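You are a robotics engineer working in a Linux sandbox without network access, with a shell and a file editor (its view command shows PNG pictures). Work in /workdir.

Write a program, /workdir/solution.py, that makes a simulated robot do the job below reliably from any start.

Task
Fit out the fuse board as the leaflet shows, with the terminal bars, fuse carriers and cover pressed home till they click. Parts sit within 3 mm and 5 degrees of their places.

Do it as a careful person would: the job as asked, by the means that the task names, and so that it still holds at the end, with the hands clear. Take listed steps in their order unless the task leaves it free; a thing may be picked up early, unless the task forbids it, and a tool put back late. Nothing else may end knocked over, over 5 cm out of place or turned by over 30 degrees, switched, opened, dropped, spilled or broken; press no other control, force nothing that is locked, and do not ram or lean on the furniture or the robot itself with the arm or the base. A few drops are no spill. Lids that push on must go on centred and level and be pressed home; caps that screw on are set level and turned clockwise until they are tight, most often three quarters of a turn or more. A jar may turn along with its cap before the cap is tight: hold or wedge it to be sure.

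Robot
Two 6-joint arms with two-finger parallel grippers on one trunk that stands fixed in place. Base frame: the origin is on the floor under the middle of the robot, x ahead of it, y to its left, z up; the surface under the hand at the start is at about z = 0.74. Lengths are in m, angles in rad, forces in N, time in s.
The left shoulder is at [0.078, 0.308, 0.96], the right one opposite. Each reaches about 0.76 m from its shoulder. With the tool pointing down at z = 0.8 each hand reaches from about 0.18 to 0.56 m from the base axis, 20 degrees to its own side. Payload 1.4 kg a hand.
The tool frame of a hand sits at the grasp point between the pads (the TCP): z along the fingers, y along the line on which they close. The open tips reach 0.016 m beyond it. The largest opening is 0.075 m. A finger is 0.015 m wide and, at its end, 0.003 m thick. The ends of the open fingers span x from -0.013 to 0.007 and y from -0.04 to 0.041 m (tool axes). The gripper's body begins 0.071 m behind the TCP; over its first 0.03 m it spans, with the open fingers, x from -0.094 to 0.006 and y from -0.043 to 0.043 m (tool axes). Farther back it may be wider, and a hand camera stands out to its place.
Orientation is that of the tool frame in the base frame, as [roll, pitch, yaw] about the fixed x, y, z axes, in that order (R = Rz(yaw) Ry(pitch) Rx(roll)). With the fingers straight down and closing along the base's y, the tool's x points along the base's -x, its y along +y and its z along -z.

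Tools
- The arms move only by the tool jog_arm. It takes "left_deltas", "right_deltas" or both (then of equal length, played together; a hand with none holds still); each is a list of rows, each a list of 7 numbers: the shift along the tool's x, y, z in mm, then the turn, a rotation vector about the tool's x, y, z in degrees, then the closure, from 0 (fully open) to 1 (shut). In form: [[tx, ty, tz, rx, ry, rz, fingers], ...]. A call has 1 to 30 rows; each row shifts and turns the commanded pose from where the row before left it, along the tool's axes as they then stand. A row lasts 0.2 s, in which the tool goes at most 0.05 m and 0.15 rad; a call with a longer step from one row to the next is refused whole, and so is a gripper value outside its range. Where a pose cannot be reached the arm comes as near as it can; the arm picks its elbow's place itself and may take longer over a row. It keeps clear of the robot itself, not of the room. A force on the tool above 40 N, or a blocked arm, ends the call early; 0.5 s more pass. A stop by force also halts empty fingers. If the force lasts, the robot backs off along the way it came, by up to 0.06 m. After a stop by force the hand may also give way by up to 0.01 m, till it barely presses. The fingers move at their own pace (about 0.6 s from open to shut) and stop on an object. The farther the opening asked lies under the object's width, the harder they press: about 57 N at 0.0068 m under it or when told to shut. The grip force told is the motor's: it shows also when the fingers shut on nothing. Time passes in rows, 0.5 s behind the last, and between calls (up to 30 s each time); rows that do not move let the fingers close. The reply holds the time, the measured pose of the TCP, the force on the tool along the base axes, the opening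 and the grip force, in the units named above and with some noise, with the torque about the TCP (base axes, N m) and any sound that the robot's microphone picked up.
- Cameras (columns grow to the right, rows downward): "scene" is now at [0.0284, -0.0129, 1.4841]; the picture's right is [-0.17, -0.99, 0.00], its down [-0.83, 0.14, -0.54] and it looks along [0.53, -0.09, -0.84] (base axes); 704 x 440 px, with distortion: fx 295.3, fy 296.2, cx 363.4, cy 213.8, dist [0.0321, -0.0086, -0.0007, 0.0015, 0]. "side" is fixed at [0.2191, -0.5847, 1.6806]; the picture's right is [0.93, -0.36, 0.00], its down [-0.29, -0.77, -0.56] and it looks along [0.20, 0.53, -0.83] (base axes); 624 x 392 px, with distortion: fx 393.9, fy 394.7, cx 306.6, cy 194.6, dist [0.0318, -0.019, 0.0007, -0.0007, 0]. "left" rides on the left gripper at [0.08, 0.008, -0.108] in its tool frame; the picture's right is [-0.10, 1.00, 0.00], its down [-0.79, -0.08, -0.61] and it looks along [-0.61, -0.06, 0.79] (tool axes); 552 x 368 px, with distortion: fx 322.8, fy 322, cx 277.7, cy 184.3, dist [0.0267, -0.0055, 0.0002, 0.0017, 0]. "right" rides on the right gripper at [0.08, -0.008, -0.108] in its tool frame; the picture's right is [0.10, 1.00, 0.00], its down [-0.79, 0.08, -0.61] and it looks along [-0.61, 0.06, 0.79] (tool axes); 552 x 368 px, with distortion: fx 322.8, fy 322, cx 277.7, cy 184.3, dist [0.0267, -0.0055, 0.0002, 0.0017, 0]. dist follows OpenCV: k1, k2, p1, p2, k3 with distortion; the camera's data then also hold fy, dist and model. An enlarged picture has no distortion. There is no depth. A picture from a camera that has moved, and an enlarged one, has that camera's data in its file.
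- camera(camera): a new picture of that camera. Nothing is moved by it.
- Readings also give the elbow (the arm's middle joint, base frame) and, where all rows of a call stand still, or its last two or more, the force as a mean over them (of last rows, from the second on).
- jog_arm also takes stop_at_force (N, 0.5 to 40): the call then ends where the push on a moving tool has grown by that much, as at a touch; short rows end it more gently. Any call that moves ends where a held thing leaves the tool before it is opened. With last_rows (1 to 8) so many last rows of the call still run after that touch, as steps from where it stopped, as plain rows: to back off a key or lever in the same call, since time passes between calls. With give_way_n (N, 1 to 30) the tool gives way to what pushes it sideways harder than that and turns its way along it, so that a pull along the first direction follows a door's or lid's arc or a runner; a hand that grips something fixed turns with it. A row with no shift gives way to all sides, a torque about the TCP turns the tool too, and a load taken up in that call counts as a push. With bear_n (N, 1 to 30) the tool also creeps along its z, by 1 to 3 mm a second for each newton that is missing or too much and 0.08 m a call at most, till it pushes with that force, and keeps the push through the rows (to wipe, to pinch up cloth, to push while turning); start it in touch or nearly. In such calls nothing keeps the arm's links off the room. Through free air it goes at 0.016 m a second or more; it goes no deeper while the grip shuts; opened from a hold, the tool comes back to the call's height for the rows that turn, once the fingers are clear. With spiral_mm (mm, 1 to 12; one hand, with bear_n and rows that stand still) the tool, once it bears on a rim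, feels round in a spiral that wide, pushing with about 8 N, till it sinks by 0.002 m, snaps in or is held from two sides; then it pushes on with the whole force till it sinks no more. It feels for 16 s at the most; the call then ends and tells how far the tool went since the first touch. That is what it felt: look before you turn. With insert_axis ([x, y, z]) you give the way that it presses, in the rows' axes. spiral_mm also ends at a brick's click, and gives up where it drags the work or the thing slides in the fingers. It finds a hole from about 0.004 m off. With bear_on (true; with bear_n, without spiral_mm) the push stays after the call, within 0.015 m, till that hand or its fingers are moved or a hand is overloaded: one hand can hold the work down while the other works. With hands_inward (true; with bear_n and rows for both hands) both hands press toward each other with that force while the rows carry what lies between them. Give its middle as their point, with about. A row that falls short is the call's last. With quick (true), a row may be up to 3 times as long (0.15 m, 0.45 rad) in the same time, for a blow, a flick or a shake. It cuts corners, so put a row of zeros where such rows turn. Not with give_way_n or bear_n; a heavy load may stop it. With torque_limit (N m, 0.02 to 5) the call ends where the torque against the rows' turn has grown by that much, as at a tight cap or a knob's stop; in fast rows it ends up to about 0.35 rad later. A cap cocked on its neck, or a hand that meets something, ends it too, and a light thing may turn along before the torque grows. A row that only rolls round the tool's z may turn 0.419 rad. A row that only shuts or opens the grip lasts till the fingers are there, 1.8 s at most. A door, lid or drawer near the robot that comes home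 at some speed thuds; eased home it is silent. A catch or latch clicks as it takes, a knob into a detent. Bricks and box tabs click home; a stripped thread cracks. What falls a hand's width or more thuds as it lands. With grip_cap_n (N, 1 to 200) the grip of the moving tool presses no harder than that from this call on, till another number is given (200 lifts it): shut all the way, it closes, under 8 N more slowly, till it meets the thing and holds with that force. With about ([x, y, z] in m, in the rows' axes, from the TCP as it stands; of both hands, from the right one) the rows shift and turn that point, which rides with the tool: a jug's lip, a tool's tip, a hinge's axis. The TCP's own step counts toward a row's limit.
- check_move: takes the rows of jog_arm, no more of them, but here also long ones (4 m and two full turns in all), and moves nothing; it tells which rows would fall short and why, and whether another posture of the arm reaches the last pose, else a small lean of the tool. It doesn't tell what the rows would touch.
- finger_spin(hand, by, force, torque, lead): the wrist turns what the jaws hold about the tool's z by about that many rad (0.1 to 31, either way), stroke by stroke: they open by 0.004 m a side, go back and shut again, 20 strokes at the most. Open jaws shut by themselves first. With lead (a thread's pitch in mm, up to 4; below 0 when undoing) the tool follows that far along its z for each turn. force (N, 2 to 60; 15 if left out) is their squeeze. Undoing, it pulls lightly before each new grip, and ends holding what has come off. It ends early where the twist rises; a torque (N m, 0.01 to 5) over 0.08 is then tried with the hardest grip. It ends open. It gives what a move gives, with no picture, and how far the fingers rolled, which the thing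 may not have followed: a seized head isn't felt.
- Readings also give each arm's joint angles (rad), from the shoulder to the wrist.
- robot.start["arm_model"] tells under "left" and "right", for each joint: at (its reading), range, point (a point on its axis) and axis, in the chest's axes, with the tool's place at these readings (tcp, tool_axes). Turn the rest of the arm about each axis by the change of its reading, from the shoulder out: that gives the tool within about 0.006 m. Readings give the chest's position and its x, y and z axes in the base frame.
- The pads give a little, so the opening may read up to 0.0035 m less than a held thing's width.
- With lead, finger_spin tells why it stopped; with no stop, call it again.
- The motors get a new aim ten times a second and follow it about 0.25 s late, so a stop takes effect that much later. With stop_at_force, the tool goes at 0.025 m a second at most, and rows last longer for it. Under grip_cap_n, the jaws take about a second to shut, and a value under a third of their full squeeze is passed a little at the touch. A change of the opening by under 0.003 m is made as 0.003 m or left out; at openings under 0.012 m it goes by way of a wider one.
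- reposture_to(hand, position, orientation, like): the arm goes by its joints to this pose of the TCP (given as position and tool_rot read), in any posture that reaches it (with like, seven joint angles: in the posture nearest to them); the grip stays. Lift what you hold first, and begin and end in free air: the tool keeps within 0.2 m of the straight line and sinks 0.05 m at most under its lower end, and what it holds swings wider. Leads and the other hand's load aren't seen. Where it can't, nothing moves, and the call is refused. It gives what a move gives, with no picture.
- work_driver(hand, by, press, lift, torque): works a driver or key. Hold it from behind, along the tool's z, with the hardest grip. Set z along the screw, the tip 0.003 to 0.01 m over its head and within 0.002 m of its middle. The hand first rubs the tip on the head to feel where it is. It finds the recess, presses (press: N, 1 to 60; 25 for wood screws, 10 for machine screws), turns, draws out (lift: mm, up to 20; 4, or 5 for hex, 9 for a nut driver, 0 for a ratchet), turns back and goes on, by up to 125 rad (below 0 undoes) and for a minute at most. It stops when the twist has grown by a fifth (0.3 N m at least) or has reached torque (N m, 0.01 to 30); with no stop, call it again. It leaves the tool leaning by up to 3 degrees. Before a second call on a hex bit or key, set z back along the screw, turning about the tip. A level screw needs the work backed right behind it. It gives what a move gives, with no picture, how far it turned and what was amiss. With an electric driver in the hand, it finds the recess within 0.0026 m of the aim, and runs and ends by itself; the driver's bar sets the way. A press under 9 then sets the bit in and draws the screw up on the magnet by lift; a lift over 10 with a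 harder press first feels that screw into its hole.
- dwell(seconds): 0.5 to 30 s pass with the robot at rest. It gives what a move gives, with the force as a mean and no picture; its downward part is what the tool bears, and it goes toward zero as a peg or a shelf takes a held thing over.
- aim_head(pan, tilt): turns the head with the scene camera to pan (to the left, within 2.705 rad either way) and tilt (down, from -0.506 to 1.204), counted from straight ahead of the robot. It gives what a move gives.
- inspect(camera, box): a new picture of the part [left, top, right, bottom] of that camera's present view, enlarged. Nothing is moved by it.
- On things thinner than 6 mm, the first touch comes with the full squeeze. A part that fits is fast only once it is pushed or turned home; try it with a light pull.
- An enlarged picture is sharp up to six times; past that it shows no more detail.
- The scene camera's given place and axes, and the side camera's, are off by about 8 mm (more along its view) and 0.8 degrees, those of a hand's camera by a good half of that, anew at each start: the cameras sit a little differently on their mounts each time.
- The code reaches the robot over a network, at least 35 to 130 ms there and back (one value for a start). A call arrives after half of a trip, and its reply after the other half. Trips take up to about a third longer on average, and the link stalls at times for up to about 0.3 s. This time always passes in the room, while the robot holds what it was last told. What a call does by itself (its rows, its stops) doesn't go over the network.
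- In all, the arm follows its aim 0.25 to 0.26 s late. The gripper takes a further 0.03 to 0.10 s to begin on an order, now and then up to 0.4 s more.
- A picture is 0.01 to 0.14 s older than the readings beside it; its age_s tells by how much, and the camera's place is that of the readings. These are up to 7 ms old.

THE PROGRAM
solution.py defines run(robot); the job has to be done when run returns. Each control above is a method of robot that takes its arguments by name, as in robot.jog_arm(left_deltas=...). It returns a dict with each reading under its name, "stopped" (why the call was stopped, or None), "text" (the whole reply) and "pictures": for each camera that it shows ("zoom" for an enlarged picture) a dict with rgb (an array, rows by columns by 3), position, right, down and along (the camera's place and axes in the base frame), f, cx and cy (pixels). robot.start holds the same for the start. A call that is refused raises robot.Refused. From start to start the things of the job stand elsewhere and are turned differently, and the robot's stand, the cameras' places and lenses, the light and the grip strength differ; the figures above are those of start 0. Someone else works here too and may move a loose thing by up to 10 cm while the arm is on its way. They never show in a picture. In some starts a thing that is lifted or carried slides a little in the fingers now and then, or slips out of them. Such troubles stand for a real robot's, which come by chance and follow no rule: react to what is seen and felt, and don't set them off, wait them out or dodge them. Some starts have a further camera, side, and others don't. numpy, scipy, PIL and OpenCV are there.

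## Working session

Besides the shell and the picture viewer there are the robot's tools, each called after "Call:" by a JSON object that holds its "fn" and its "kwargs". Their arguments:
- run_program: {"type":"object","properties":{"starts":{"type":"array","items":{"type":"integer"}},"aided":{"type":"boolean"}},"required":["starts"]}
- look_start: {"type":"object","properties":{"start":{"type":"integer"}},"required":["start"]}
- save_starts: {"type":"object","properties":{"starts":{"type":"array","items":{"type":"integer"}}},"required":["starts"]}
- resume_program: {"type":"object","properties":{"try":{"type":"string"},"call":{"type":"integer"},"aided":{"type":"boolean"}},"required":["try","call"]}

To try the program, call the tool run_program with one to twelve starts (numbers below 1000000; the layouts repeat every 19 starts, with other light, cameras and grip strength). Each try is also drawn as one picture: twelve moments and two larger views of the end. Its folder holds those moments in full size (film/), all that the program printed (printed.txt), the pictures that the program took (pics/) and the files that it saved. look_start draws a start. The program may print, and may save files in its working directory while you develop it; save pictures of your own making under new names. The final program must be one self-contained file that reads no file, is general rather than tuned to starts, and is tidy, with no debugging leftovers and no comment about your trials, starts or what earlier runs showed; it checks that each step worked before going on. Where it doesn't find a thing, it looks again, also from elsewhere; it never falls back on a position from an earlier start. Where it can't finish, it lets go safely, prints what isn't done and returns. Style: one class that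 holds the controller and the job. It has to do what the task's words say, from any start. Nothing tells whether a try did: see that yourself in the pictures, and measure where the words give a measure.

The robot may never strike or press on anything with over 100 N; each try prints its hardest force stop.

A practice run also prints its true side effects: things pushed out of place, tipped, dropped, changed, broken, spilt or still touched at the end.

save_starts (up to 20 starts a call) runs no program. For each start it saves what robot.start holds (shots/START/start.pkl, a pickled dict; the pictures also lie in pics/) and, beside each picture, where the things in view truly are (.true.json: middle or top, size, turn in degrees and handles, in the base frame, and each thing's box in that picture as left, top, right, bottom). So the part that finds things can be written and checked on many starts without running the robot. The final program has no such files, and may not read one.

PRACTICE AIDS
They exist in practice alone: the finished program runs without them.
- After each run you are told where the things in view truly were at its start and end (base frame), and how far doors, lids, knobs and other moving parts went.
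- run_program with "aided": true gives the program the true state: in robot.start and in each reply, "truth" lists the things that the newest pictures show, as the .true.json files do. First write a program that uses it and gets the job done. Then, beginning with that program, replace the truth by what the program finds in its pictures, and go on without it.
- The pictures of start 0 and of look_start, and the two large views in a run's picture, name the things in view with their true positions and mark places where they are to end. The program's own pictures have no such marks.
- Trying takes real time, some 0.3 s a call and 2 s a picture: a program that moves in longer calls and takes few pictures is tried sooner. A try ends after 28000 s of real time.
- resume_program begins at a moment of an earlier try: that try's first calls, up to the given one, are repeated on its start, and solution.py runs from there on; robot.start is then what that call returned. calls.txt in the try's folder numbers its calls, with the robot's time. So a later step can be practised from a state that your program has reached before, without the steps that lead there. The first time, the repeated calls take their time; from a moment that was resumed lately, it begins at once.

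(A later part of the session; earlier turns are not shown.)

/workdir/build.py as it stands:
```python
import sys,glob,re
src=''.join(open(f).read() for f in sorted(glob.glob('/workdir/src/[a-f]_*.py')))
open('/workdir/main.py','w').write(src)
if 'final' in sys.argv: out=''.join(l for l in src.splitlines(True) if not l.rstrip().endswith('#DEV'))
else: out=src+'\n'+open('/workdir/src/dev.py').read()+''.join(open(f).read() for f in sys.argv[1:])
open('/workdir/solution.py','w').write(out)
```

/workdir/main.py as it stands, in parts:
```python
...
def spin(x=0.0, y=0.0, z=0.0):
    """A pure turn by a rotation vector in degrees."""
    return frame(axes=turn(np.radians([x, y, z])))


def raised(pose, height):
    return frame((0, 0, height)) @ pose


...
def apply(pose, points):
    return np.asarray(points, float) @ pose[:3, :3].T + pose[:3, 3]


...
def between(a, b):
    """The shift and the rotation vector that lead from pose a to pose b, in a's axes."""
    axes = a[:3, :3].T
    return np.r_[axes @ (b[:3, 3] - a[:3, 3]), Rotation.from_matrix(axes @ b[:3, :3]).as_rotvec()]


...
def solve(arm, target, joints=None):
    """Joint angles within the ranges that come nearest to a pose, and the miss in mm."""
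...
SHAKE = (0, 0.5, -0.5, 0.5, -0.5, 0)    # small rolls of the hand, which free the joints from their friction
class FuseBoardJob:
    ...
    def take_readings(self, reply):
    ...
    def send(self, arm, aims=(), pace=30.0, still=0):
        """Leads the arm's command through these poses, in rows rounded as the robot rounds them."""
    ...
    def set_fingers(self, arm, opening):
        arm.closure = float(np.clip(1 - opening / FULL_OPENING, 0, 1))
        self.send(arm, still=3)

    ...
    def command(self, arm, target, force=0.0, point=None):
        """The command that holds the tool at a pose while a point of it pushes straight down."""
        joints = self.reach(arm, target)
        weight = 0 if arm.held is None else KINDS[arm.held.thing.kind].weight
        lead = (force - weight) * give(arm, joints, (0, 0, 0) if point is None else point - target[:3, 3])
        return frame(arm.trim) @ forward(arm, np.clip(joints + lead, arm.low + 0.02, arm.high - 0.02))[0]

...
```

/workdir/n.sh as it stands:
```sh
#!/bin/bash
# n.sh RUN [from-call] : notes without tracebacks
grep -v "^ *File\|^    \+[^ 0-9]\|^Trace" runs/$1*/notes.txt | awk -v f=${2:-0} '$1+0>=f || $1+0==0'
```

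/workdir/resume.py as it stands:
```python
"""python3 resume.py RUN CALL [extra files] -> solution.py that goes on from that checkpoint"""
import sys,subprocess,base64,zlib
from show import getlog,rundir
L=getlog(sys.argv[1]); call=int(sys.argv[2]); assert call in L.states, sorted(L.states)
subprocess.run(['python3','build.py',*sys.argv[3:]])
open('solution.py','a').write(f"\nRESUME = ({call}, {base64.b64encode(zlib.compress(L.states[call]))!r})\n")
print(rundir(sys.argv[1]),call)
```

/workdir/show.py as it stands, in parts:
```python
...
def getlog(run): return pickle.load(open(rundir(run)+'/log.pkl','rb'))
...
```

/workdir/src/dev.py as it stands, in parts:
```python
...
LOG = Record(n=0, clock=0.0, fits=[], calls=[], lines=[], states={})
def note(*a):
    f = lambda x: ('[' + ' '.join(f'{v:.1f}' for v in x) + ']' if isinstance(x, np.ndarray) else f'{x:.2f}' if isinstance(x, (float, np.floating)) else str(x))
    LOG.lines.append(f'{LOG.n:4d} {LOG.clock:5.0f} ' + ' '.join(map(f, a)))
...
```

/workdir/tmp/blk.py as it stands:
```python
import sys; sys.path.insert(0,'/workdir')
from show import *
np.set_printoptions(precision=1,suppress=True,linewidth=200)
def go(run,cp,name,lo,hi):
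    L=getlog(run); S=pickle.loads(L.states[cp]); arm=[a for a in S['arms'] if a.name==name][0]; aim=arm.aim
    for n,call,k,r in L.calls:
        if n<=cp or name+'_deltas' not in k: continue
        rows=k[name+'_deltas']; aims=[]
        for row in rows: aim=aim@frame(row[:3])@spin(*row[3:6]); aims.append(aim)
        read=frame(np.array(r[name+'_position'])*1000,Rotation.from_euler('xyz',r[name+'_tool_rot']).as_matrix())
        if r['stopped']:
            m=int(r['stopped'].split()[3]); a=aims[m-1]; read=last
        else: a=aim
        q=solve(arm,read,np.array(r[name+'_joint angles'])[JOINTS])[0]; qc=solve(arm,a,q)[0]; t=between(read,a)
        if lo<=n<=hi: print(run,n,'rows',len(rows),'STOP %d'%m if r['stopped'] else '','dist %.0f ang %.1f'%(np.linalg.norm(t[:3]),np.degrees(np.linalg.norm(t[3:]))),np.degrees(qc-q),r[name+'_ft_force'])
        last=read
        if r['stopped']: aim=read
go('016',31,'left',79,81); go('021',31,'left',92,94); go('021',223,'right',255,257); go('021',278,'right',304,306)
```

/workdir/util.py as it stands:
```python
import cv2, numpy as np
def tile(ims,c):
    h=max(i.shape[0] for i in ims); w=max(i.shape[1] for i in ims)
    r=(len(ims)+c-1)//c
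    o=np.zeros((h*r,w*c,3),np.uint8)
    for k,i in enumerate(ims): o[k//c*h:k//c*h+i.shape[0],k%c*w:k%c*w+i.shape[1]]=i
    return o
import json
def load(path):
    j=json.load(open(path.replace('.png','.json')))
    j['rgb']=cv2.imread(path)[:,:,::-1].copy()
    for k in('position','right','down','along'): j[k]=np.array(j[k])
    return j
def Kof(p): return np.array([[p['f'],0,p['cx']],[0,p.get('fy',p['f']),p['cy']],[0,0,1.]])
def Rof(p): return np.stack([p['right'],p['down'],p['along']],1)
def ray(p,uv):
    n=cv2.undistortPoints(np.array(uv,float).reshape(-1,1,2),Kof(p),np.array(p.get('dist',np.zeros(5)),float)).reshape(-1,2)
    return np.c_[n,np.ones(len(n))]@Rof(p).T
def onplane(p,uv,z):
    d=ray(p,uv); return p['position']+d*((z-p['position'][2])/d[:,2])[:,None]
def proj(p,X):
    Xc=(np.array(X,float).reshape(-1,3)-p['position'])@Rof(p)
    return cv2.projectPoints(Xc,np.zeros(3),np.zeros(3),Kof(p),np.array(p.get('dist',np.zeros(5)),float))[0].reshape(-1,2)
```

```bash
cd /workdir; ./n.sh 022 53 | awk '$1<=95' | cut -c1-130; ./n.sh 022 349 | awk '$1<=420' | cut -c1-130
```

```text
  53   130 == terminal bar 1 left 44 24.00 33.00
  59   148 loose 0.76 0.88 [-0.6 -0.2 0.3 -0.0 -0.1 0.2]
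  60   150   settle [1.2 -0.2 2.4]
  61   150 loose 0.74 0.91 [-0.9 -0.7 0.4 0.2 -0.1 -0.3]
  62   153   settle [1.0 -0.2 1.9]
  63   154 gripped [1.0 -0.2 1.9] 8.80
  65   157 held 0.81 1.00 [0.1 -3.0 0.9 -0.8 -0.1 0.2]
  69   165   settle [1.2 1.5 0.8]
  70   165 held 0.81 0.67 [-0.2 0.3 -0.1 -0.2 -0.1 -0.2]
  70   165 board 0.83 0.75 [0.3 -0.0 0.5 0.1 -0.0 -0.2] [0.1 0.1 0.3 0.1 0.1 0.1]
  71   168   settle [-0.9 0.6 -2.9]
  72   170   settle [1.5 0.2 0.9]
  73   171   settle [-2.0 0.3 -0.9]
  74   173   settle [0.9 0.2 1.6]
  75   173 held 0.83 0.57 [-0.1 0.3 0.6 0.9 -0.0 -0.1]
  75   173 board 0.80 0.72 [-0.3 0.3 -0.4 -0.1 -0.0 -0.1] [0.1 0.1 0.3 0.1 0.1 0.1]
  75   173 off [-1.6 -0.0 15.7 0.7 -0.1 0.1]
  76   176   settle [-0.5 0.9 -1.2]
  77   178   settle [0.2 0.7 -0.7]
  79   182 bear 4 [5.8 -1.2 3.9] [1.6 0.3 6.5] [-0.3 -0.4 -0.1] False
  80   185   settle [3.5 0.2 5.6]
  81   187   settle [0.3 1.1 -0.9]
  82   187 held 0.78 0.85 [0.0 -0.1 0.3 0.5 0.1 0.0]
  82   187 board 0.76 0.73 [1.1 -0.2 -0.3 0.0 0.1 -0.3] [0.1 0.1 0.3 0.1 0.1 0.1]
  83   190   settle [0.9 0.8 1.9]
  84   192   settle [-1.5 0.6 -5.1]
  85   193   settle [0.6 0.0 2.7]
  86   193 held 0.81 0.61 [-0.0 -0.1 0.1 0.0 -0.0 -0.0]
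  86   193 board 0.81 0.75 [0.1 0.6 -0.8 -0.1 -0.1 -0.1] [0.1 0.1 0.3 0.1 0.1 0.1]
  86   193 off [-1.6 -0.7 16.3 0.2 0.1 0.3]
  87   196   settle [0.1 0.8 1.6]
  89   201 bear 4 [10.3 -0.6 3.6] [-0.2 1.8 2.0] [-0.0 0.2 0.0] False
  90   203 TEXT heard: snap
  90   203 bear 8.65 [0.0 0.8 6.8] [-0.9 2.0 -1.3] [0.1 0.2 -0.2] True
  92   204 eased [-0.3 1.4 1.5]
  95   210 checkpoint
  95   210 == relay [663.1 -198.3] right 35 34.00 128.39 [360.0 -120.0] 45.00
 349   651 checkpoint
 349   651 == green carrier of way 1 right 48 34.00 29.22
 355   666 loose 0.76 0.76 [-1.4 -4.2 -3.4 0.1 -0.2 3.3]
 356   669   settle [-0.0 1.7 0.4]
 357   669 loose 0.66 0.78 [-1.1 0.0 1.0 0.0 -0.0 -0.3]
 358   672   settle [1.1 -0.2 0.8]
 359   674 gripped [1.1 -0.2 0.8] 19.00
 361   676 held 0.60 0.68 [-0.5 -1.0 0.7 0.2 -0.3 -0.2]
 365   688   settle [-1.0 -1.2 -0.2]
 366   688 held 0.79 0.84 [0.0 0.2 -0.9 -2.1 -0.1 0.0]
 366   688 board 0.86 0.73 [-0.9 -0.4 0.0 -0.2 0.2 -0.2] [0.1 0.1 0.2 0.1 0.1 0.1]
 367   690   settle [0.7 -1.8 -5.0]
 368   692   settle [-0.8 -1.5 -4.0]
 369   694   settle [0.7 -1.2 -1.2]
 370   696   settle [0.2 -0.5 -0.1]
 371   696 held 0.79 0.88 [-0.0 -0.1 0.0 -0.0 0.1 -0.0]
 371   696 board 0.88 0.74 [-0.1 -0.1 -0.5 -0.2 0.3 -0.1] [0.1 0.1 0.2 0.1 0.1 0.1]
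 371   696 off [0.7 -0.5 22.2 -0.6 -0.2 0.1]
 373   702 bear 4 [-2.3 -3.2 4.6] [2.9 1.5 7.5] [0.3 -0.8 0.4] False
 374   704 bear 7.18 [-1.7 -2.1 6.4] [2.7 1.1 1.9] [0.3 -0.6 0.8] False
 375   706 bear 10.37 [1.7 2.3 9.0] [1.5 1.4 -0.4] [0.1 -0.5 0.7] False
 376   708 TEXT stopped in row 6 (right hand): the arm was blocked; the commanded pose is now the measured one
 376   708 MISHAP the right arm was stopped: stopped in row 6 (right hand): the arm was blocked; the commanded pose is now the mea
 384   727   settle [2.3 2.4 19.3]
 385   729   settle [2.8 1.2 17.7]
 386   731   settle [0.8 0.6 16.2]
 387   732   settle [0.6 -1.0 16.5]
 388   734   settle [0.3 -0.3 15.8]
 390   740 bear 2 [-0.6 0.1 -2.9] [-0.5 1.0 14.4] [-0.1 0.2 -0.8] False
 391   740 eased [-1.1 -0.0 14.3]
 399   754 survey 8 of 8
 400   761 checkpoint
 400   761 == red carrier of way 2 right 40 34.00 29.86
 403   768 loose 0.66 0.83 [-1.6 -0.9 -2.6 0.1 -0.1 5.1]
 404   770   settle [1.7 2.5 19.4]
 405   772   settle [2.2 2.0 17.5]
 406   774   settle [2.3 0.7 17.4]
 407   776   settle [1.8 0.5 17.3]
 408   777   settle [1.3 0.2 17.1]
 409   777 loose 0.61 0.88 [-0.8 -0.8 -0.1 -0.2 0.0 0.3]
 410   781   settle [-0.3 0.4 18.2]
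 411   782   settle [-1.4 -0.2 17.2]
 412   784   settle [0.1 -0.4 17.5]
 413   786   settle [-0.0 -0.6 17.5]
 413   786 MISHAP the fingers do not get down beside the red carrier
 419   794 survey 8 of 8
 420   801 checkpoint
 420   801 == red carrier of way 2 right 40 34.00 29.86
```

```bash
cd /workdir; sed -i '$d' tmp/blk.py; cat >> tmp/blk.py <<'E'
if __name__=='__main__': go(sys.argv[1],int(sys.argv[2]),sys.argv[3],int(sys.argv[4]),int(sys.argv[5]))
E
python3 tmp/blk.py 022 349 right 373 376; python3 - <<'E'
from show import *
for c in getlog('022').calls:
    if c[0] in (375,376): print(c[2]['right_deltas'], np.degrees(c[3]['right_joint angles']).round(1), c[3]['right_position'])
E
cat > tmp/s1.py <<'E'
def script(self):
    arm = self.arms[1]; arm.closure = 1.0
    r = self.robot.start; self.take_readings(r); base = arm.read
    def show(tag): note(tag, (arm.read - base)[:3, 3], between(base, arm.read)[3:] * 57.3, arm.force)
    def rest(r):
        self.take_readings(r); arm.aim = arm.read
        r = self.robot.reposture_to(hand='right', position=r['right_position'], orientation=r['right_tool_rot'], like=r['right_joint angles'])
        self.take_readings(r); show('reposture')
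    rest(r)
    self.send(arm, [arm.aim @ spin(z=x) for x in SHAKE]); show('shake')
    target = arm.pose; point = apply(target, (2, 0, 10))
    for force, shake, still in ((12, [0], 3), (15, [0], 3), (18, [0], 3), (21, [0], 3), (24, [0], 0), (27, [0], 0)):
        try:
            aim = self.command(arm, target, force, point)
            note('cmd', force, np.degrees(solve(arm, aim, arm.joints)[0] - arm.joints), np.linalg.norm((aim - arm.read)[:3, 3]))
            self.send(arm, [aim @ spin(z=x) for x in shake], 15, still); show('ok')
        except RuntimeError as e:
            show('stopped'); rest(LOG.calls[-1][3])
    self.send(arm, [self.command(arm, target, 1, point)], 15)
    self.set_fingers(arm, 26)
    up = raised(base, 40); self.send(arm, [up @ spin(z=x) for x in 2 * SHAKE], 6); show('up 40')
E
python3 resume.py 022 349 tmp/s1.py
```

```text
022 373 rows 7  dist 39 ang 5.8 [ 0.   1.5  2.2  1.8 -2.  -0. ] [-2.3, -3.2, 4.6]
022 374 rows 6  dist 63 ang 10.2 [ 0.1  2.9  2.2  4.5 -2.7 -0.4] [-1.7, -2.1, 6.4]
022 375 rows 6  dist 88 ang 14.3 [ 0.   4.4  2.4  6.8 -3.6 -0.4] [1.7, 2.3, 9.0]
022 376 rows 6 STOP 6 dist 116 ang 18.6 [ 0.   5.9  3.3  8.5 -4.6 -0.4] [1.2, 3.2, 1.2]
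[[6.4, -1.6, 2.2, 0.29, 0.86, -0.43, 1.0], [6.4, -1.6, 2.3, 0.28, 0.85, -0.44, 1.0], [6.4, -1.6, 2.4, 0.29, 0.86, -0.43, 1.0], [6.4, -1.4, 2.5, 0.28, 0.85, -0.44, 1.0], [-0.0, -0.0, -0.0, 0.0, 0.0, -1.0, 1.0], [-0.0, -0.0, -0.0, 0.0, 0.0, 0.5, 1.0]] [ 50.2  68.9   0.   43.1  29.3 126.2  34.7] [0.5214, 0.1317, 0.8221]
[[6.3, -1.6, 2.3, 0.29, 0.86, -0.42, 1.0], [6.3, -1.5, 2.3, 0.3, 0.87, -0.42, 1.0], [6.3, -1.5, 2.5, 0.29, 0.86, -0.42, 1.0], [6.2, -1.4, 2.6, 0.29, 0.86, -0.42, 1.0], [0.0, -0.0, -0.0, 0.0, 0.0, -1.0, 1.0], [0.0, -0.0, -0.0, 0.0, 0.0, 0.5, 1.0]] [ 50.1  69.1   0.   42.2  29.7 126.8  34.8] [0.5243, 0.131, 0.8253]
/workdir/runs/022_start0 349
```

Call:
{"fn": "resume_program", "kwargs": {"try": "022_start0", "call": 376}}

```text
start 0: the program ran to its end; ended at 742 s after 16 calls; force stops 0; side effects: none; picture: runs/023_start0/film.png
truly, at the start (base frame, m): green fuse shield middle [0.379, 0.273, 0.747], turned -100.0 degrees; red fuse shield middle [0.566, 0.333, 0.747], turned -104.0 degrees; white fuse shield middle [0.483, 0.4, 0.747], turned -65.0 degrees; blue fuse shield middle [0.379, 0.107, 0.747], turned -64.0 degrees; red fuse shield middle [0.527, 0.279, 0.747], turned -93.0 degrees; yellow fuse shield middle [0.382, 0.206, 0.747], turned -78.0 degrees; white fuse shield middle [0.483, 0.35, 0.747], turned -84.0 degrees; blue fuse shield middle [0.524, 0.22, 0.747], turned -96.0 degrees; green fuse carrier middle [0.429, -0.437, 0.767], turned -77.0 degrees; red fuse carrier middle [0.394, -0.285, 0.767], turned -77.0 degrees; white fuse carrier middle [0.484, -0.318, 0.767], turned -77.0 degrees; blue fuse carrier middle [0.418, -0.387, 0.767], turned -77.0 degrees; red fuse carrier middle [0.507, -0.419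, 0.767], turned -77.0 degrees; yellow fuse carrier middle [0.472, -0.267, 0.767], turned -77.0 degrees; white fuse carrier middle [0.406, -0.336, 0.767], turned -77.0 degrees; blue fuse carrier middle [0.496, -0.369, 0.767], turned -77.0 degrees
truly, at the end (base frame, m): green fuse shield middle [0.528, 0.128, 0.788], turned -90.0 degrees; red fuse shield middle [0.528, 0.016, 0.788], turned -90.0 degrees; white fuse shield middle [0.528, -0.04, 0.788], turned -90.0 degrees; red fuse shield middle [0.528, 0.1, 0.788], turned -90.0 degrees; yellow fuse shield middle [0.528, -0.012, 0.788], turned -90.0 degrees; white fuse shield middle [0.528, 0.072, 0.788], turned -90.0 degrees; blue fuse shield middle [0.528, 0.044, 0.788], turned -90.0 degrees; green fuse carrier middle [0.528, 0.128, 0.796], turned -91.0 degrees; red fuse carrier middle [0.394, -0.285, 0.767], turned -77.0 degrees; white fuse carrier middle [0.484, -0.318, 0.767], turned -77.0 degrees; blue fuse carrier middle [0.417, -0.386, 0.767], turned -77.0 degrees; red fuse carrier middle [0.507, -0.419, 0.767], turned -77.0 degrees; yellow fuse carrier middle [0.472, -0.267, 0.767], turned -77.0 degrees; white fuse carrier middle [0.406, -0.336, 0.767], turned -77.0 degrees; blue fuse carrier middle [0.495, -0.369, 0.767], turned -77.0 degrees; terminal bar middle [0.592, -0.03, 0.787], turned -90.0 degrees
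```

```bash
cd /workdir; ./n.sh 023 | cut -c1-170
```

```text
 350   709 reposture [0.1 -0.1 0.1] [-0.0 -0.1 0.1] [-3.0 -2.6 -0.1]
 351   711 shake [0.1 -0.1 0.3] [-0.0 -0.1 0.1] [2.3 1.7 -0.5]
 351   711 cmd 12 [-0.0 5.6 3.4 6.7 -3.8 0.1] 106.43
 352   714 ok [-1.8 -0.7 -4.5] [-0.3 0.5 -0.2] [0.8 1.7 12.0]
 352   714 cmd 15 [0.0 7.1 3.2 8.8 -4.1 0.1] 127.22
 353   716 TEXT stopped in row 5 (right hand): the arm was blocked; the commanded pose is now the measured one
 353   716 stopped [0.7 -0.7 -3.8] [0.1 -0.4 0.3] [1.8 2.0 1.9]
 354   716 reposture [0.9 -0.8 -3.5] [0.1 -0.4 0.3] [-0.1 -0.5 -0.5]
 354   716 cmd 18 [0.0 8.3 4.2 11.1 -5.9 0.0] 154.64
 355   720 TEXT stopped in row 14 (right hand): the arm was blocked; the commanded pose is now the measured one
 355   720 stopped [0.6 -0.6 -4.2] [-0.1 -0.2 0.4] [3.6 4.0 0.7]
 356   721 reposture [1.1 -1.0 -4.1] [0.0 -0.2 0.4] [-2.8 -4.1 0.3]
 356   721 cmd 21 [0.1 9.7 5.1 12.6 -6.6 -0.1] 179.25
 357   725 TEXT stopped in row 15 (right hand): the arm was blocked; the commanded pose is now the measured one
 357   725 stopped [0.4 -0.3 -4.7] [-0.1 -0.1 0.4] [-1.2 -1.2 0.5]
 358   726 reposture [0.8 -0.6 -3.8] [-0.2 -0.2 0.6] [5.7 5.6 0.9]
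 358   726 cmd 24 [0.1 11.3 5.4 14.7 -7.4 -0.2] 204.14
 359   730 TEXT heard: snap / stopped in row 14 (right hand): the arm was blocked; the commanded pose is now the measured one
 359   730 stopped [0.7 -0.2 -5.2] [-0.6 0.1 0.9] [-6.4 -9.6 0.1]
 360   730 reposture [1.6 -0.7 -4.1] [-0.4 0.1 0.9] [5.6 7.3 -0.7]
 360   730 cmd 27 [0.3 12.7 6.5 16.2 -7.8 -0.4] 228.43
 361   735 TEXT stopped in row 16 (right hand): the arm was blocked; the commanded pose is now the measured one
 361   735 stopped [0.9 -0.8 -6.2] [-0.9 0.4 1.2] [-6.0 -7.5 0.1]
 362   735 reposture [2.1 -1.3 -4.8] [-0.9 0.2 1.4] [-2.6 -2.5 0.6]
 365   742 up 40 [0.4 0.1 40.9] [-0.1 -0.0 -0.1] [-8.7 -10.5 -0.3]
```

```bash
cd /workdir && ls && wc -l src/*.py && cat build.py resume.py n.sh
```

```text
build.py
devbase.py
exp.py
kin.py
main.py
n.sh
pics
resume.py
runs
shots
show.py
solution.py
src
start0
tmp
util.py
vis.py
visdev.py
   84 src/a_head.py
  102 src/b_models.py
  250 src/c_vision.py
   97 src/d_find.py
   55 src/dev.py
  160 src/e_arm.py
  585 src/f_job.py
 1333 total
import sys,glob,re
src=''.join(open(f).read() for f in sorted(glob.glob('/workdir/src/[a-f]_*.py')))
open('/workdir/main.py','w').write(src)
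if 'final' in sys.argv: out=''.join(l for l in src.splitlines(True) if not l.rstrip().endswith('#DEV'))
else: out=src+'\n'+open('/workdir/src/dev.py').read()+''.join(open(f).read() for f in sys.argv[1:])
open('/workdir/solution.py','w').write(out)
"""python3 resume.py RUN CALL [extra files] -> solution.py that goes on from that checkpoint"""
import sys,subprocess,base64,zlib
from show import getlog,rundir
L=getlog(sys.argv[1]); call=int(sys.argv[2]); assert call in L.states, sorted(L.states)
subprocess.run(['python3','build.py',*sys.argv[3:]])
open('solution.py','a').write(f"\nRESUME = ({call}, {base64.b64encode(zlib.compress(L.states[call]))!r})\n")
print(rundir(sys.argv[1]),call)
#!/bin/bash
# n.sh RUN [from-call] : notes without tracebacks
grep -v "^ *File\|^    \+[^ 0-9]\|^Trace" runs/$1*/notes.txt | awk -v f=${2:-0} '$1+0>=f || $1+0==0'
```

```bash
cd /workdir && cat src/a_head.py src/b_models.py src/e_arm.py
```

```text
"""Fits out the fuse board: terminal bars, shields, fuse carriers and cover, in the leaflet's order.

The head camera finds the board and the loose parts. The hand cameras then fit box models of
the board and the parts to their pictures, which guides each grip and each insertion and
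teaches the program how far the soft arms are from their readings.
Lengths are in mm and poses are 4x4 matrices, in the base frame unless said otherwise.
"""
from itertools import product
from types import SimpleNamespace as Record

import cv2
import numpy as np
from scipy.optimize import least_squares
from scipy.spatial.transform import Rotation

TABLE_Z = 740.0


# ---------------------------------------------------------------- poses

def turn(vector):
    return cv2.Rodrigues(np.array(vector, float))[0]


def frame(position=(0, 0, 0), axes=None):
    pose = np.eye(4)
    pose[:3, 3] = position
    if axes is not None:
        pose[:3, :3] = axes
    return pose


def spin(x=0.0, y=0.0, z=0.0):
    """A pure turn by a rotation vector in degrees."""
    return frame(axes=turn(np.radians([x, y, z])))


def raised(pose, height):
    return frame((0, 0, height)) @ pose


def inverse(pose):
    return frame(-pose[:3, :3].T @ pose[:3, 3], pose[:3, :3].T)


def apply(pose, points):
    return np.asarray(points, float) @ pose[:3, :3].T + pose[:3, 3]


def step(twist):
    return frame(twist[:3], turn(twist[3:]))


def between(a, b):
    """The shift and the rotation vector that lead from pose a to pose b, in a's axes."""
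    axes = a[:3, :3].T
    return np.r_[axes @ (b[:3, 3] - a[:3, 3]), Rotation.from_matrix(axes @ b[:3, :3]).as_rotvec()]


def spread(shift, degrees):
    """Covariance of a pose from its standard deviations."""
    return np.diag(np.r_[np.broadcast_to(shift, 3), np.radians(np.broadcast_to(degrees, 3))] ** 2)


def carried(cov, pose):
    """The covariance of a frame with this pose, expressed in the frame that the pose is given in."""
    adjoint = np.kron(np.eye(2), pose[:3, :3])
    adjoint[:3, 3:] = np.cross(pose[:3, 3], pose[:3, :3].T).T
    return adjoint @ cov @ adjoint.T


def heading(pose):
    return np.degrees(np.arctan2(pose[1, 0], pose[0, 0]))


def levelled(pose, height=None):
    """A pose with the same heading but no tilt, at the same or a given height."""
    return frame((*pose[:2, 3], pose[2, 3] if height is None else height)) @ spin(z=heading(pose))


def cheapest(plans):
    return min(filter(None, plans), key=lambda plan: plan.cost, default=None)


# ---------------------------------------------------------------- what the things look like

RGB = dict(table=(155, 160, 152), wood=(185, 145, 85), housing=(75, 58, 52), frame=(45, 30, 25),
           cream=(225, 220, 185), paper=(240, 238, 215), brass=(205, 160, 55), brown=(75, 45, 35),
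           green=(40, 130, 50), red=(190, 35, 30), white=(235, 235, 225), blue=(40, 60, 170),
           yellow=(225, 190, 30), clear=(125, 138, 132))
WAY_COLOURS = ("green", "red", "white", "blue", "red", "yellow", "white", "blue")

# The board's frame: x to the right, y away from the robot, z up from the table.
WAYS_X, WAYS_Y, WAY_PITCH, WAYS_TOP = -30.0, -12.6, 28.0, 45.9
CLIPS_X, CLIPS_Y, CLIPS_TOP = (-90.0, 30.0), 52.3, 45.5
HOUSING_TOP, POCKET_FLOOR = 35.5, 41.0

# A part's frame stands under the middle of its body, and the fingers close along its x.
# size: the body (the cover's handle), which begins at the height `base`; tip: the fingertips'
# height in a grip; below: how far it reaches under its frame; lean: the most that the hand may
# lean while fitting it; weight: in N; entry: the height over its seat at which it clears all
# rims; caught: the height under which it has surely entered.
KINDS = dict(
    bar=Record(size=(10.0, 80.0, 14.0), base=0.0, radius=0.3, tip=5.0, below=0.0,
               lean=45, weight=0.8, entry=7.0, caught=3.3),
    shield=Record(size=(22.0, 52.0, 14.0), base=0.0, radius=0.0, tip=6.5, below=0.0,
                  lean=40, weight=0.1, entry=7.0, caught=3.3),
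    carrier=Record(size=(20.0, 46.0, 22.0), base=0.0, radius=1.5, tip=8.0, below=16.0,
                   lean=52, weight=0.2, entry=16.0, caught=12.5),
    cover=Record(size=(60.5, 9.5, 16.5), base=45.0, radius=1.0, tip=48.0, below=0.0,
                 lean=30, weight=0.6, entry=41.5, caught=6.0))
COVER_SIZE = (237.0, 68.0, 45.0)
RACK_TOP = 24.0


def block(x, y, z, size, colour, radius=0.0, weight=1.0):
    """A box that stands on the point x, y, z; its weight tells how much its edges count in a fit."""
    span = [(x - size[0] / 2, x + size[0] / 2), (y - size[1] / 2, y + size[1] / 2), (z, z + size[2])]
    return span, RGB[colour], radius, weight


def solid(blocks):
    span, colour, radius, weight = (np.array(column, float) for column in zip(*blocks))
    return Record(span=span, colour=colour, radius=radius, weight=weight)


def corners(model):
    return np.concatenate([model.span[:, (0, 1, 2), sides] for sides in product((0, 1), repeat=3)])


def part_blocks(kind, colour):
    shape = KINDS[kind]
    blocks = [block(0, 0, shape.base, shape.size, colour, shape.radius)]
    if kind == "carrier":
        blocks += [block(0, y, -shape.below, (6, 2, shape.below), "brass", weight=0) for y in (-14, 14)]
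    if kind == "cover":
        blocks.append(block(0, 0, 0, COVER_SIZE, "clear", weight=0))
    return blocks


def board_blocks():
    top = HOUSING_TOP
    blocks = [block(0, 0, 0, (360.7, 170.1, 11.3), "wood"),
              block(0, 0, 8, (318.6, 142.7, top - 8), "housing", 2),
              block(WAYS_X, -57.7, top, (224, 18.2, 0.1), "paper"),
              block(128, -54.7, top, (42.3, 10.2, 0.1), "paper"),
              block(128, -9.8, top - 3, (39.9, 60.1, 15.2), "cream", 2),
              block(128, -16, top + 12, (18, 12, 10), "red", 1, 0),
              block(WAYS_X, WAYS_Y, top, (229.2, 59.4, WAYS_TOP - top), "frame", weight=0.3)]
    for x in CLIPS_X:
        blocks.append(block(x, CLIPS_Y, top, (83.4, 11, 2.9), "cream"))
        for end in (-1, 1):
            blocks.append(block(x + end * 43.1, CLIPS_Y, top, (2.8, 19, CLIPS_TOP - top), "cream"))
            blocks += [block(x + end * 34.8, CLIPS_Y + side * 8.1, top, (13.8, 2.8, CLIPS_TOP - top), "cream")
                       for side in (-1, 1)]
    return blocks


def seats():
    """The parts' places on the board, in the leaflet's order."""
    def seat(name, kind, colour, position, yaw=0):
        return Record(name=name, kind=kind, colour=colour, pose=frame(position) @ spin(z=yaw),
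                      filled=False, done=False)
    ways = [(n + 1, colour, WAYS_X + WAY_PITCH * (n - 3.5)) for n, colour in enumerate(WAY_COLOURS)]
    return ([seat(f"terminal bar {n + 1}", "bar", "brass", (x, CLIPS_Y, HOUSING_TOP + 2.9), 90)
             for n, x in enumerate(CLIPS_X)]
            + [seat(f"{colour} shield of way {n}", "shield", colour, (x, WAYS_Y, POCKET_FLOOR))
               for n, colour, x in ways]
            + [seat(f"{colour} carrier of way {n}", "carrier", colour, (x, WAYS_Y, POCKET_FLOOR + 14))
               for n, colour, x in ways]
            + [seat("cover", "cover", "brown", (WAYS_X, WAYS_Y, HOUSING_TOP))])


def top_of(kind):
    return KINDS[kind].base + KINDS[kind].size[2]


# The hand in its tool frame. A finger is two convex pieces, with y counted from its pad.
FINGER = (np.array([(6, 0, 15.5), (6, 3, 15.5), (-6, 0, 15.5), (-6, 3, 15.5),
                    (6, 0, -12), (6, 8, -12), (-33, 0, -12)]),
          np.array([(6, 0, -12), (6, 8, -12), (-33, 0, -12),
                    (9, 25, -58), (9, 25, -75), (-80, -1, -60), (6, 0, -75)]))
APEX = np.array([6, 1.67, 15.5])
FULL_OPENING = 75.0


# ---------------------------------------------------------------- arm kinematics

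JOINTS = [0, 1, 3, 4, 5, 6]
STIFFNESS = np.array([75, 75, 75, 12, 12, 12]) * 1000.0    # N mm per rad
MOST_GIVE = np.radians(7.5)    # a joint that trails its aim by much more counts as blocked
ELBOW_STRAIGHT = np.radians(14)

# An arm's errors: joint offsets, sag under gravity, the arm's base and its tool.
ERROR_MEAN = np.r_[np.zeros(6), np.radians([0, 0.7, 0, 1.8, 2, 0]), np.zeros(12)]
ERROR_SPREAD = np.r_[np.radians([1, 1.2, 1.2, 2, 2, 2]), np.radians([0.01, 0.7, 0.7, 1.2, 1.5, 0.5]),
                     14, 14, 6, np.radians([0.6, 0.6, 0.8]), 1.5, 1.5, 1.5, np.radians([0.4, 0.4, 0.4])]
ERROR_DRIFT = 0.01 * ERROR_SPREAD + np.r_[np.zeros(12), 0.4, 0.4, 0.5, np.zeros(9)]


def make_arm(name, start):
    model = start["arm_model"][name]
    chest = frame(np.array(start["chest position"]) * 1000,
                  Rotation.from_matrix(np.array(start["chest axes"]).T).as_matrix())
    axes = np.array(model["axis"])[JOINTS] @ chest[:3, :3].T
    tool_axes = Rotation.from_matrix(np.array(model["tool_axes"]).T).as_matrix()
    low, high = np.array(model["range"])[JOINTS].T
    low[2] = ELBOW_STRAIGHT
    return Record(name=name, side=1 if name == "left" else -1, low=low, high=high,
                  at=np.array(model["at"])[JOINTS], axes=axes / np.linalg.norm(axes, axis=1)[:, None],
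                  points=apply(chest, np.array(model["point"])[JOINTS] * 1000),
                  home=chest @ frame(np.array(model["tcp"]) * 1000, tool_axes),
                  error=ERROR_MEAN.copy(), cov=np.diag(ERROR_SPREAD ** 2),
                  trim=np.zeros(3), adrift=False, closure=0.0, held=None)


def forward(arm, joints):
    """The tool's pose as it would be read at these joint angles, and its Jacobian."""
    pose, points, axes = np.eye(4), np.empty((6, 3)), np.empty((6, 3))
    for n, (point, axis, angle) in enumerate(zip(arm.points, arm.axes, joints - arm.at)):
        points[n], axes[n] = apply(pose, point), pose[:3, :3] @ axis
        turned = turn(axis * angle)
        pose = pose @ frame(point - turned @ point, turned)
    pose = pose @ arm.home
    return pose, np.r_[np.cross(axes, pose[:3, 3] - points).T, axes.T]


def solve(arm, target, joints=None):
    """Joint angles within the ranges that come nearest to a pose, and the miss in mm."""
    if joints is None:
        towards = target[:3, 3] - arm.points[0]
        joints = np.array([np.arctan2(towards[1], towards[0]) * arm.axes[0, 2], 1.0, 1.2, 0.5, 1.57, 0.0])
    scale = np.array([1, 1, 1, 200, 200, 200])
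    for _ in range(25):
        pose, jacobian = forward(arm, joints)
        miss = (between(pose, target).reshape(2, 3) @ pose[:3, :3].T).ravel() * scale
        if np.linalg.norm(miss) < 0.01:
            break
        jacobian = jacobian * scale[:, None]
        change = np.linalg.solve(jacobian.T @ jacobian + 30 * np.eye(6), jacobian.T @ miss)
        joints = np.clip(joints + change * min(1, 0.4 / np.abs(change).max()), arm.low, arm.high)
    return joints, np.linalg.norm(miss)


def give(arm, joints, lever=(0, 0, 0)):
    """How far the joints' aims must lead for each newton of push straight down at this offset from the tool."""
    return forward(arm, joints)[1].T @ np.r_[0, 0, -1, np.cross(lever, (0, 0, -1))] / STIFFNESS


def bent(arm, joints, error):
    """How far the joints truly are from their readings."""
    pose, jacobian = forward(arm, joints)
    weight_at = pose[:3, :3] @ (-40, 0, -110)
    lever = -(jacobian[2] + np.cross(jacobian[3:].T, weight_at)[:, 2])
    return error[:6] + error[6:12] * lever / 300


def base_shift(arm, error):
    return frame(arm.points[0]) @ step(error[12:18]) @ frame(-arm.points[0])


def true_pose(arm, joints, error=None):
    error = arm.error if error is None else error
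    return base_shift(arm, error) @ forward(arm, joints + bent(arm, joints, error))[0] @ step(error[18:])


def joints_for(arm, target):
    """The joint readings that truly put the tool at this pose, and their room to the ranges in degrees."""
    joints, miss = solve(arm, inverse(base_shift(arm, arm.error)) @ target @ inverse(step(arm.error[18:])))
    joints = joints - bent(arm, joints - bent(arm, joints, arm.error), arm.error)
    return joints, np.degrees(np.minimum(joints - arm.low, arm.high - joints).min()) if miss < 0.1 else -miss


def error_slopes(arm):
    """How the tool's present pose, in its own axes, changes with each of the arm's errors."""
    pose = true_pose(arm, arm.joints)
    return np.array([between(pose, true_pose(arm, arm.joints, arm.error + nudge)) / 1e-4
                     for nudge in 1e-4 * np.eye(len(arm.error))]).T


def learn(arm, seen, cov):
    """Kalman update of the arm's errors from a sighting of its tool's pose."""
    slopes = error_slopes(arm)
    arm.cov = arm.cov + np.diag(ERROR_DRIFT ** 2)
    gain = arm.cov @ slopes.T @ np.linalg.inv(slopes @ arm.cov @ slopes.T + cov + spread(0.7, 0.15))
    arm.error = arm.error + gain @ between(true_pose(arm, arm.joints), seen)
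    arm.cov = arm.cov - gain @ slopes @ arm.cov


def tool_doubt(arm):
    """Covariance of the tool's true pose, in its own axes."""
    slopes = error_slopes(arm)
    return slopes @ arm.cov @ slopes.T + spread(1.0, 0.25)


def pointing(position, yaw=0.0, lean=0.0):
    """A tool pose with the fingers down, leant away from its camera and turned about the vertical."""
    return frame(position) @ spin(z=yaw) @ spin(y=180 - lean)


def grasp(kind, lean, flip=0.0, roll=0.0, skew=0.0):
    """The tool's pose in a part's frame. With roll or skew the closing fingers have to turn the part."""
    shape = KINDS[kind]
    pose = spin(z=flip) @ spin(y=roll) @ spin(z=skew) @ pointing((0, 0, 0), 90, lean)
    tips = apply(pose, list(product((-6, 6), (-shape.size[0] / 2, shape.size[0] / 2), [APEX[2]])))
    pinch = apply(pose, (np.clip(lean / 10, -2, 2), 0, 12))
    return frame((-pinch[0], -pinch[1], shape.tip - tips[:, 2].min())) @ pose


def hook(lean, flip, behind):
    """The shut hand's pose in a part's frame, leant across the part with its tips just behind it."""
    pose = spin(y=-lean) @ pointing((0, 0, 0), 90)
    return spin(z=flip) @ frame(np.array([behind, 0, 4]) - apply(pose, (0, 0, APEX[2]))) @ pose


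def poking(point, yaw, lean):
    """The shut hand's pose with the lowest edge of its tips on a point."""
    pose = pointing((0, 0, 0), yaw, lean)
    return frame(point - apply(pose, (np.clip(lean, -6, 6), 0, APEX[2]))) @ pose


def hand_points(opening):
    """Points on the fingers, the gripper's body and the camera, in the tool frame."""
    points = [(x, side * (opening / 2 + y), APEX[2] - up)
              for up in np.r_[0:30:4, 30:80:10] for x in np.linspace(-6 - up, 6, 4 + int(up / 8))
              for y in (0, 3 + 0.18 * up + 0.2 * max(up - 28, 0)) for side in (-1, 1)]
    body = product(np.linspace(-94, 6, 7), np.linspace(-43, 43, 6), (-71, -101))
    camera = product((60, 80, 100), (-26, -9, 9, 26), (-128, -108, -88))
    return np.array([*points, *body, *camera])


def surface_points(model):
    return np.concatenate([list(product(*(np.linspace(*side, int(np.ptp(side) / 10) + 2) for side in span)))
                           for span in model.span])


def clearance(points, obstacles):
    """The least distance of points from the boxes of (model, pose) pairs; below zero inside one."""
    least = np.inf
    for model, pose in obstacles:
        local = apply(inverse(pose), points)[:, None]
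        outside = np.maximum(model.span[:, :, 0] - local, local - model.span[:, :, 1])
        least = min(least, (np.linalg.norm(np.maximum(outside, 0), axis=2) + np.minimum(outside.max(2), 0)).min())
    return least
```

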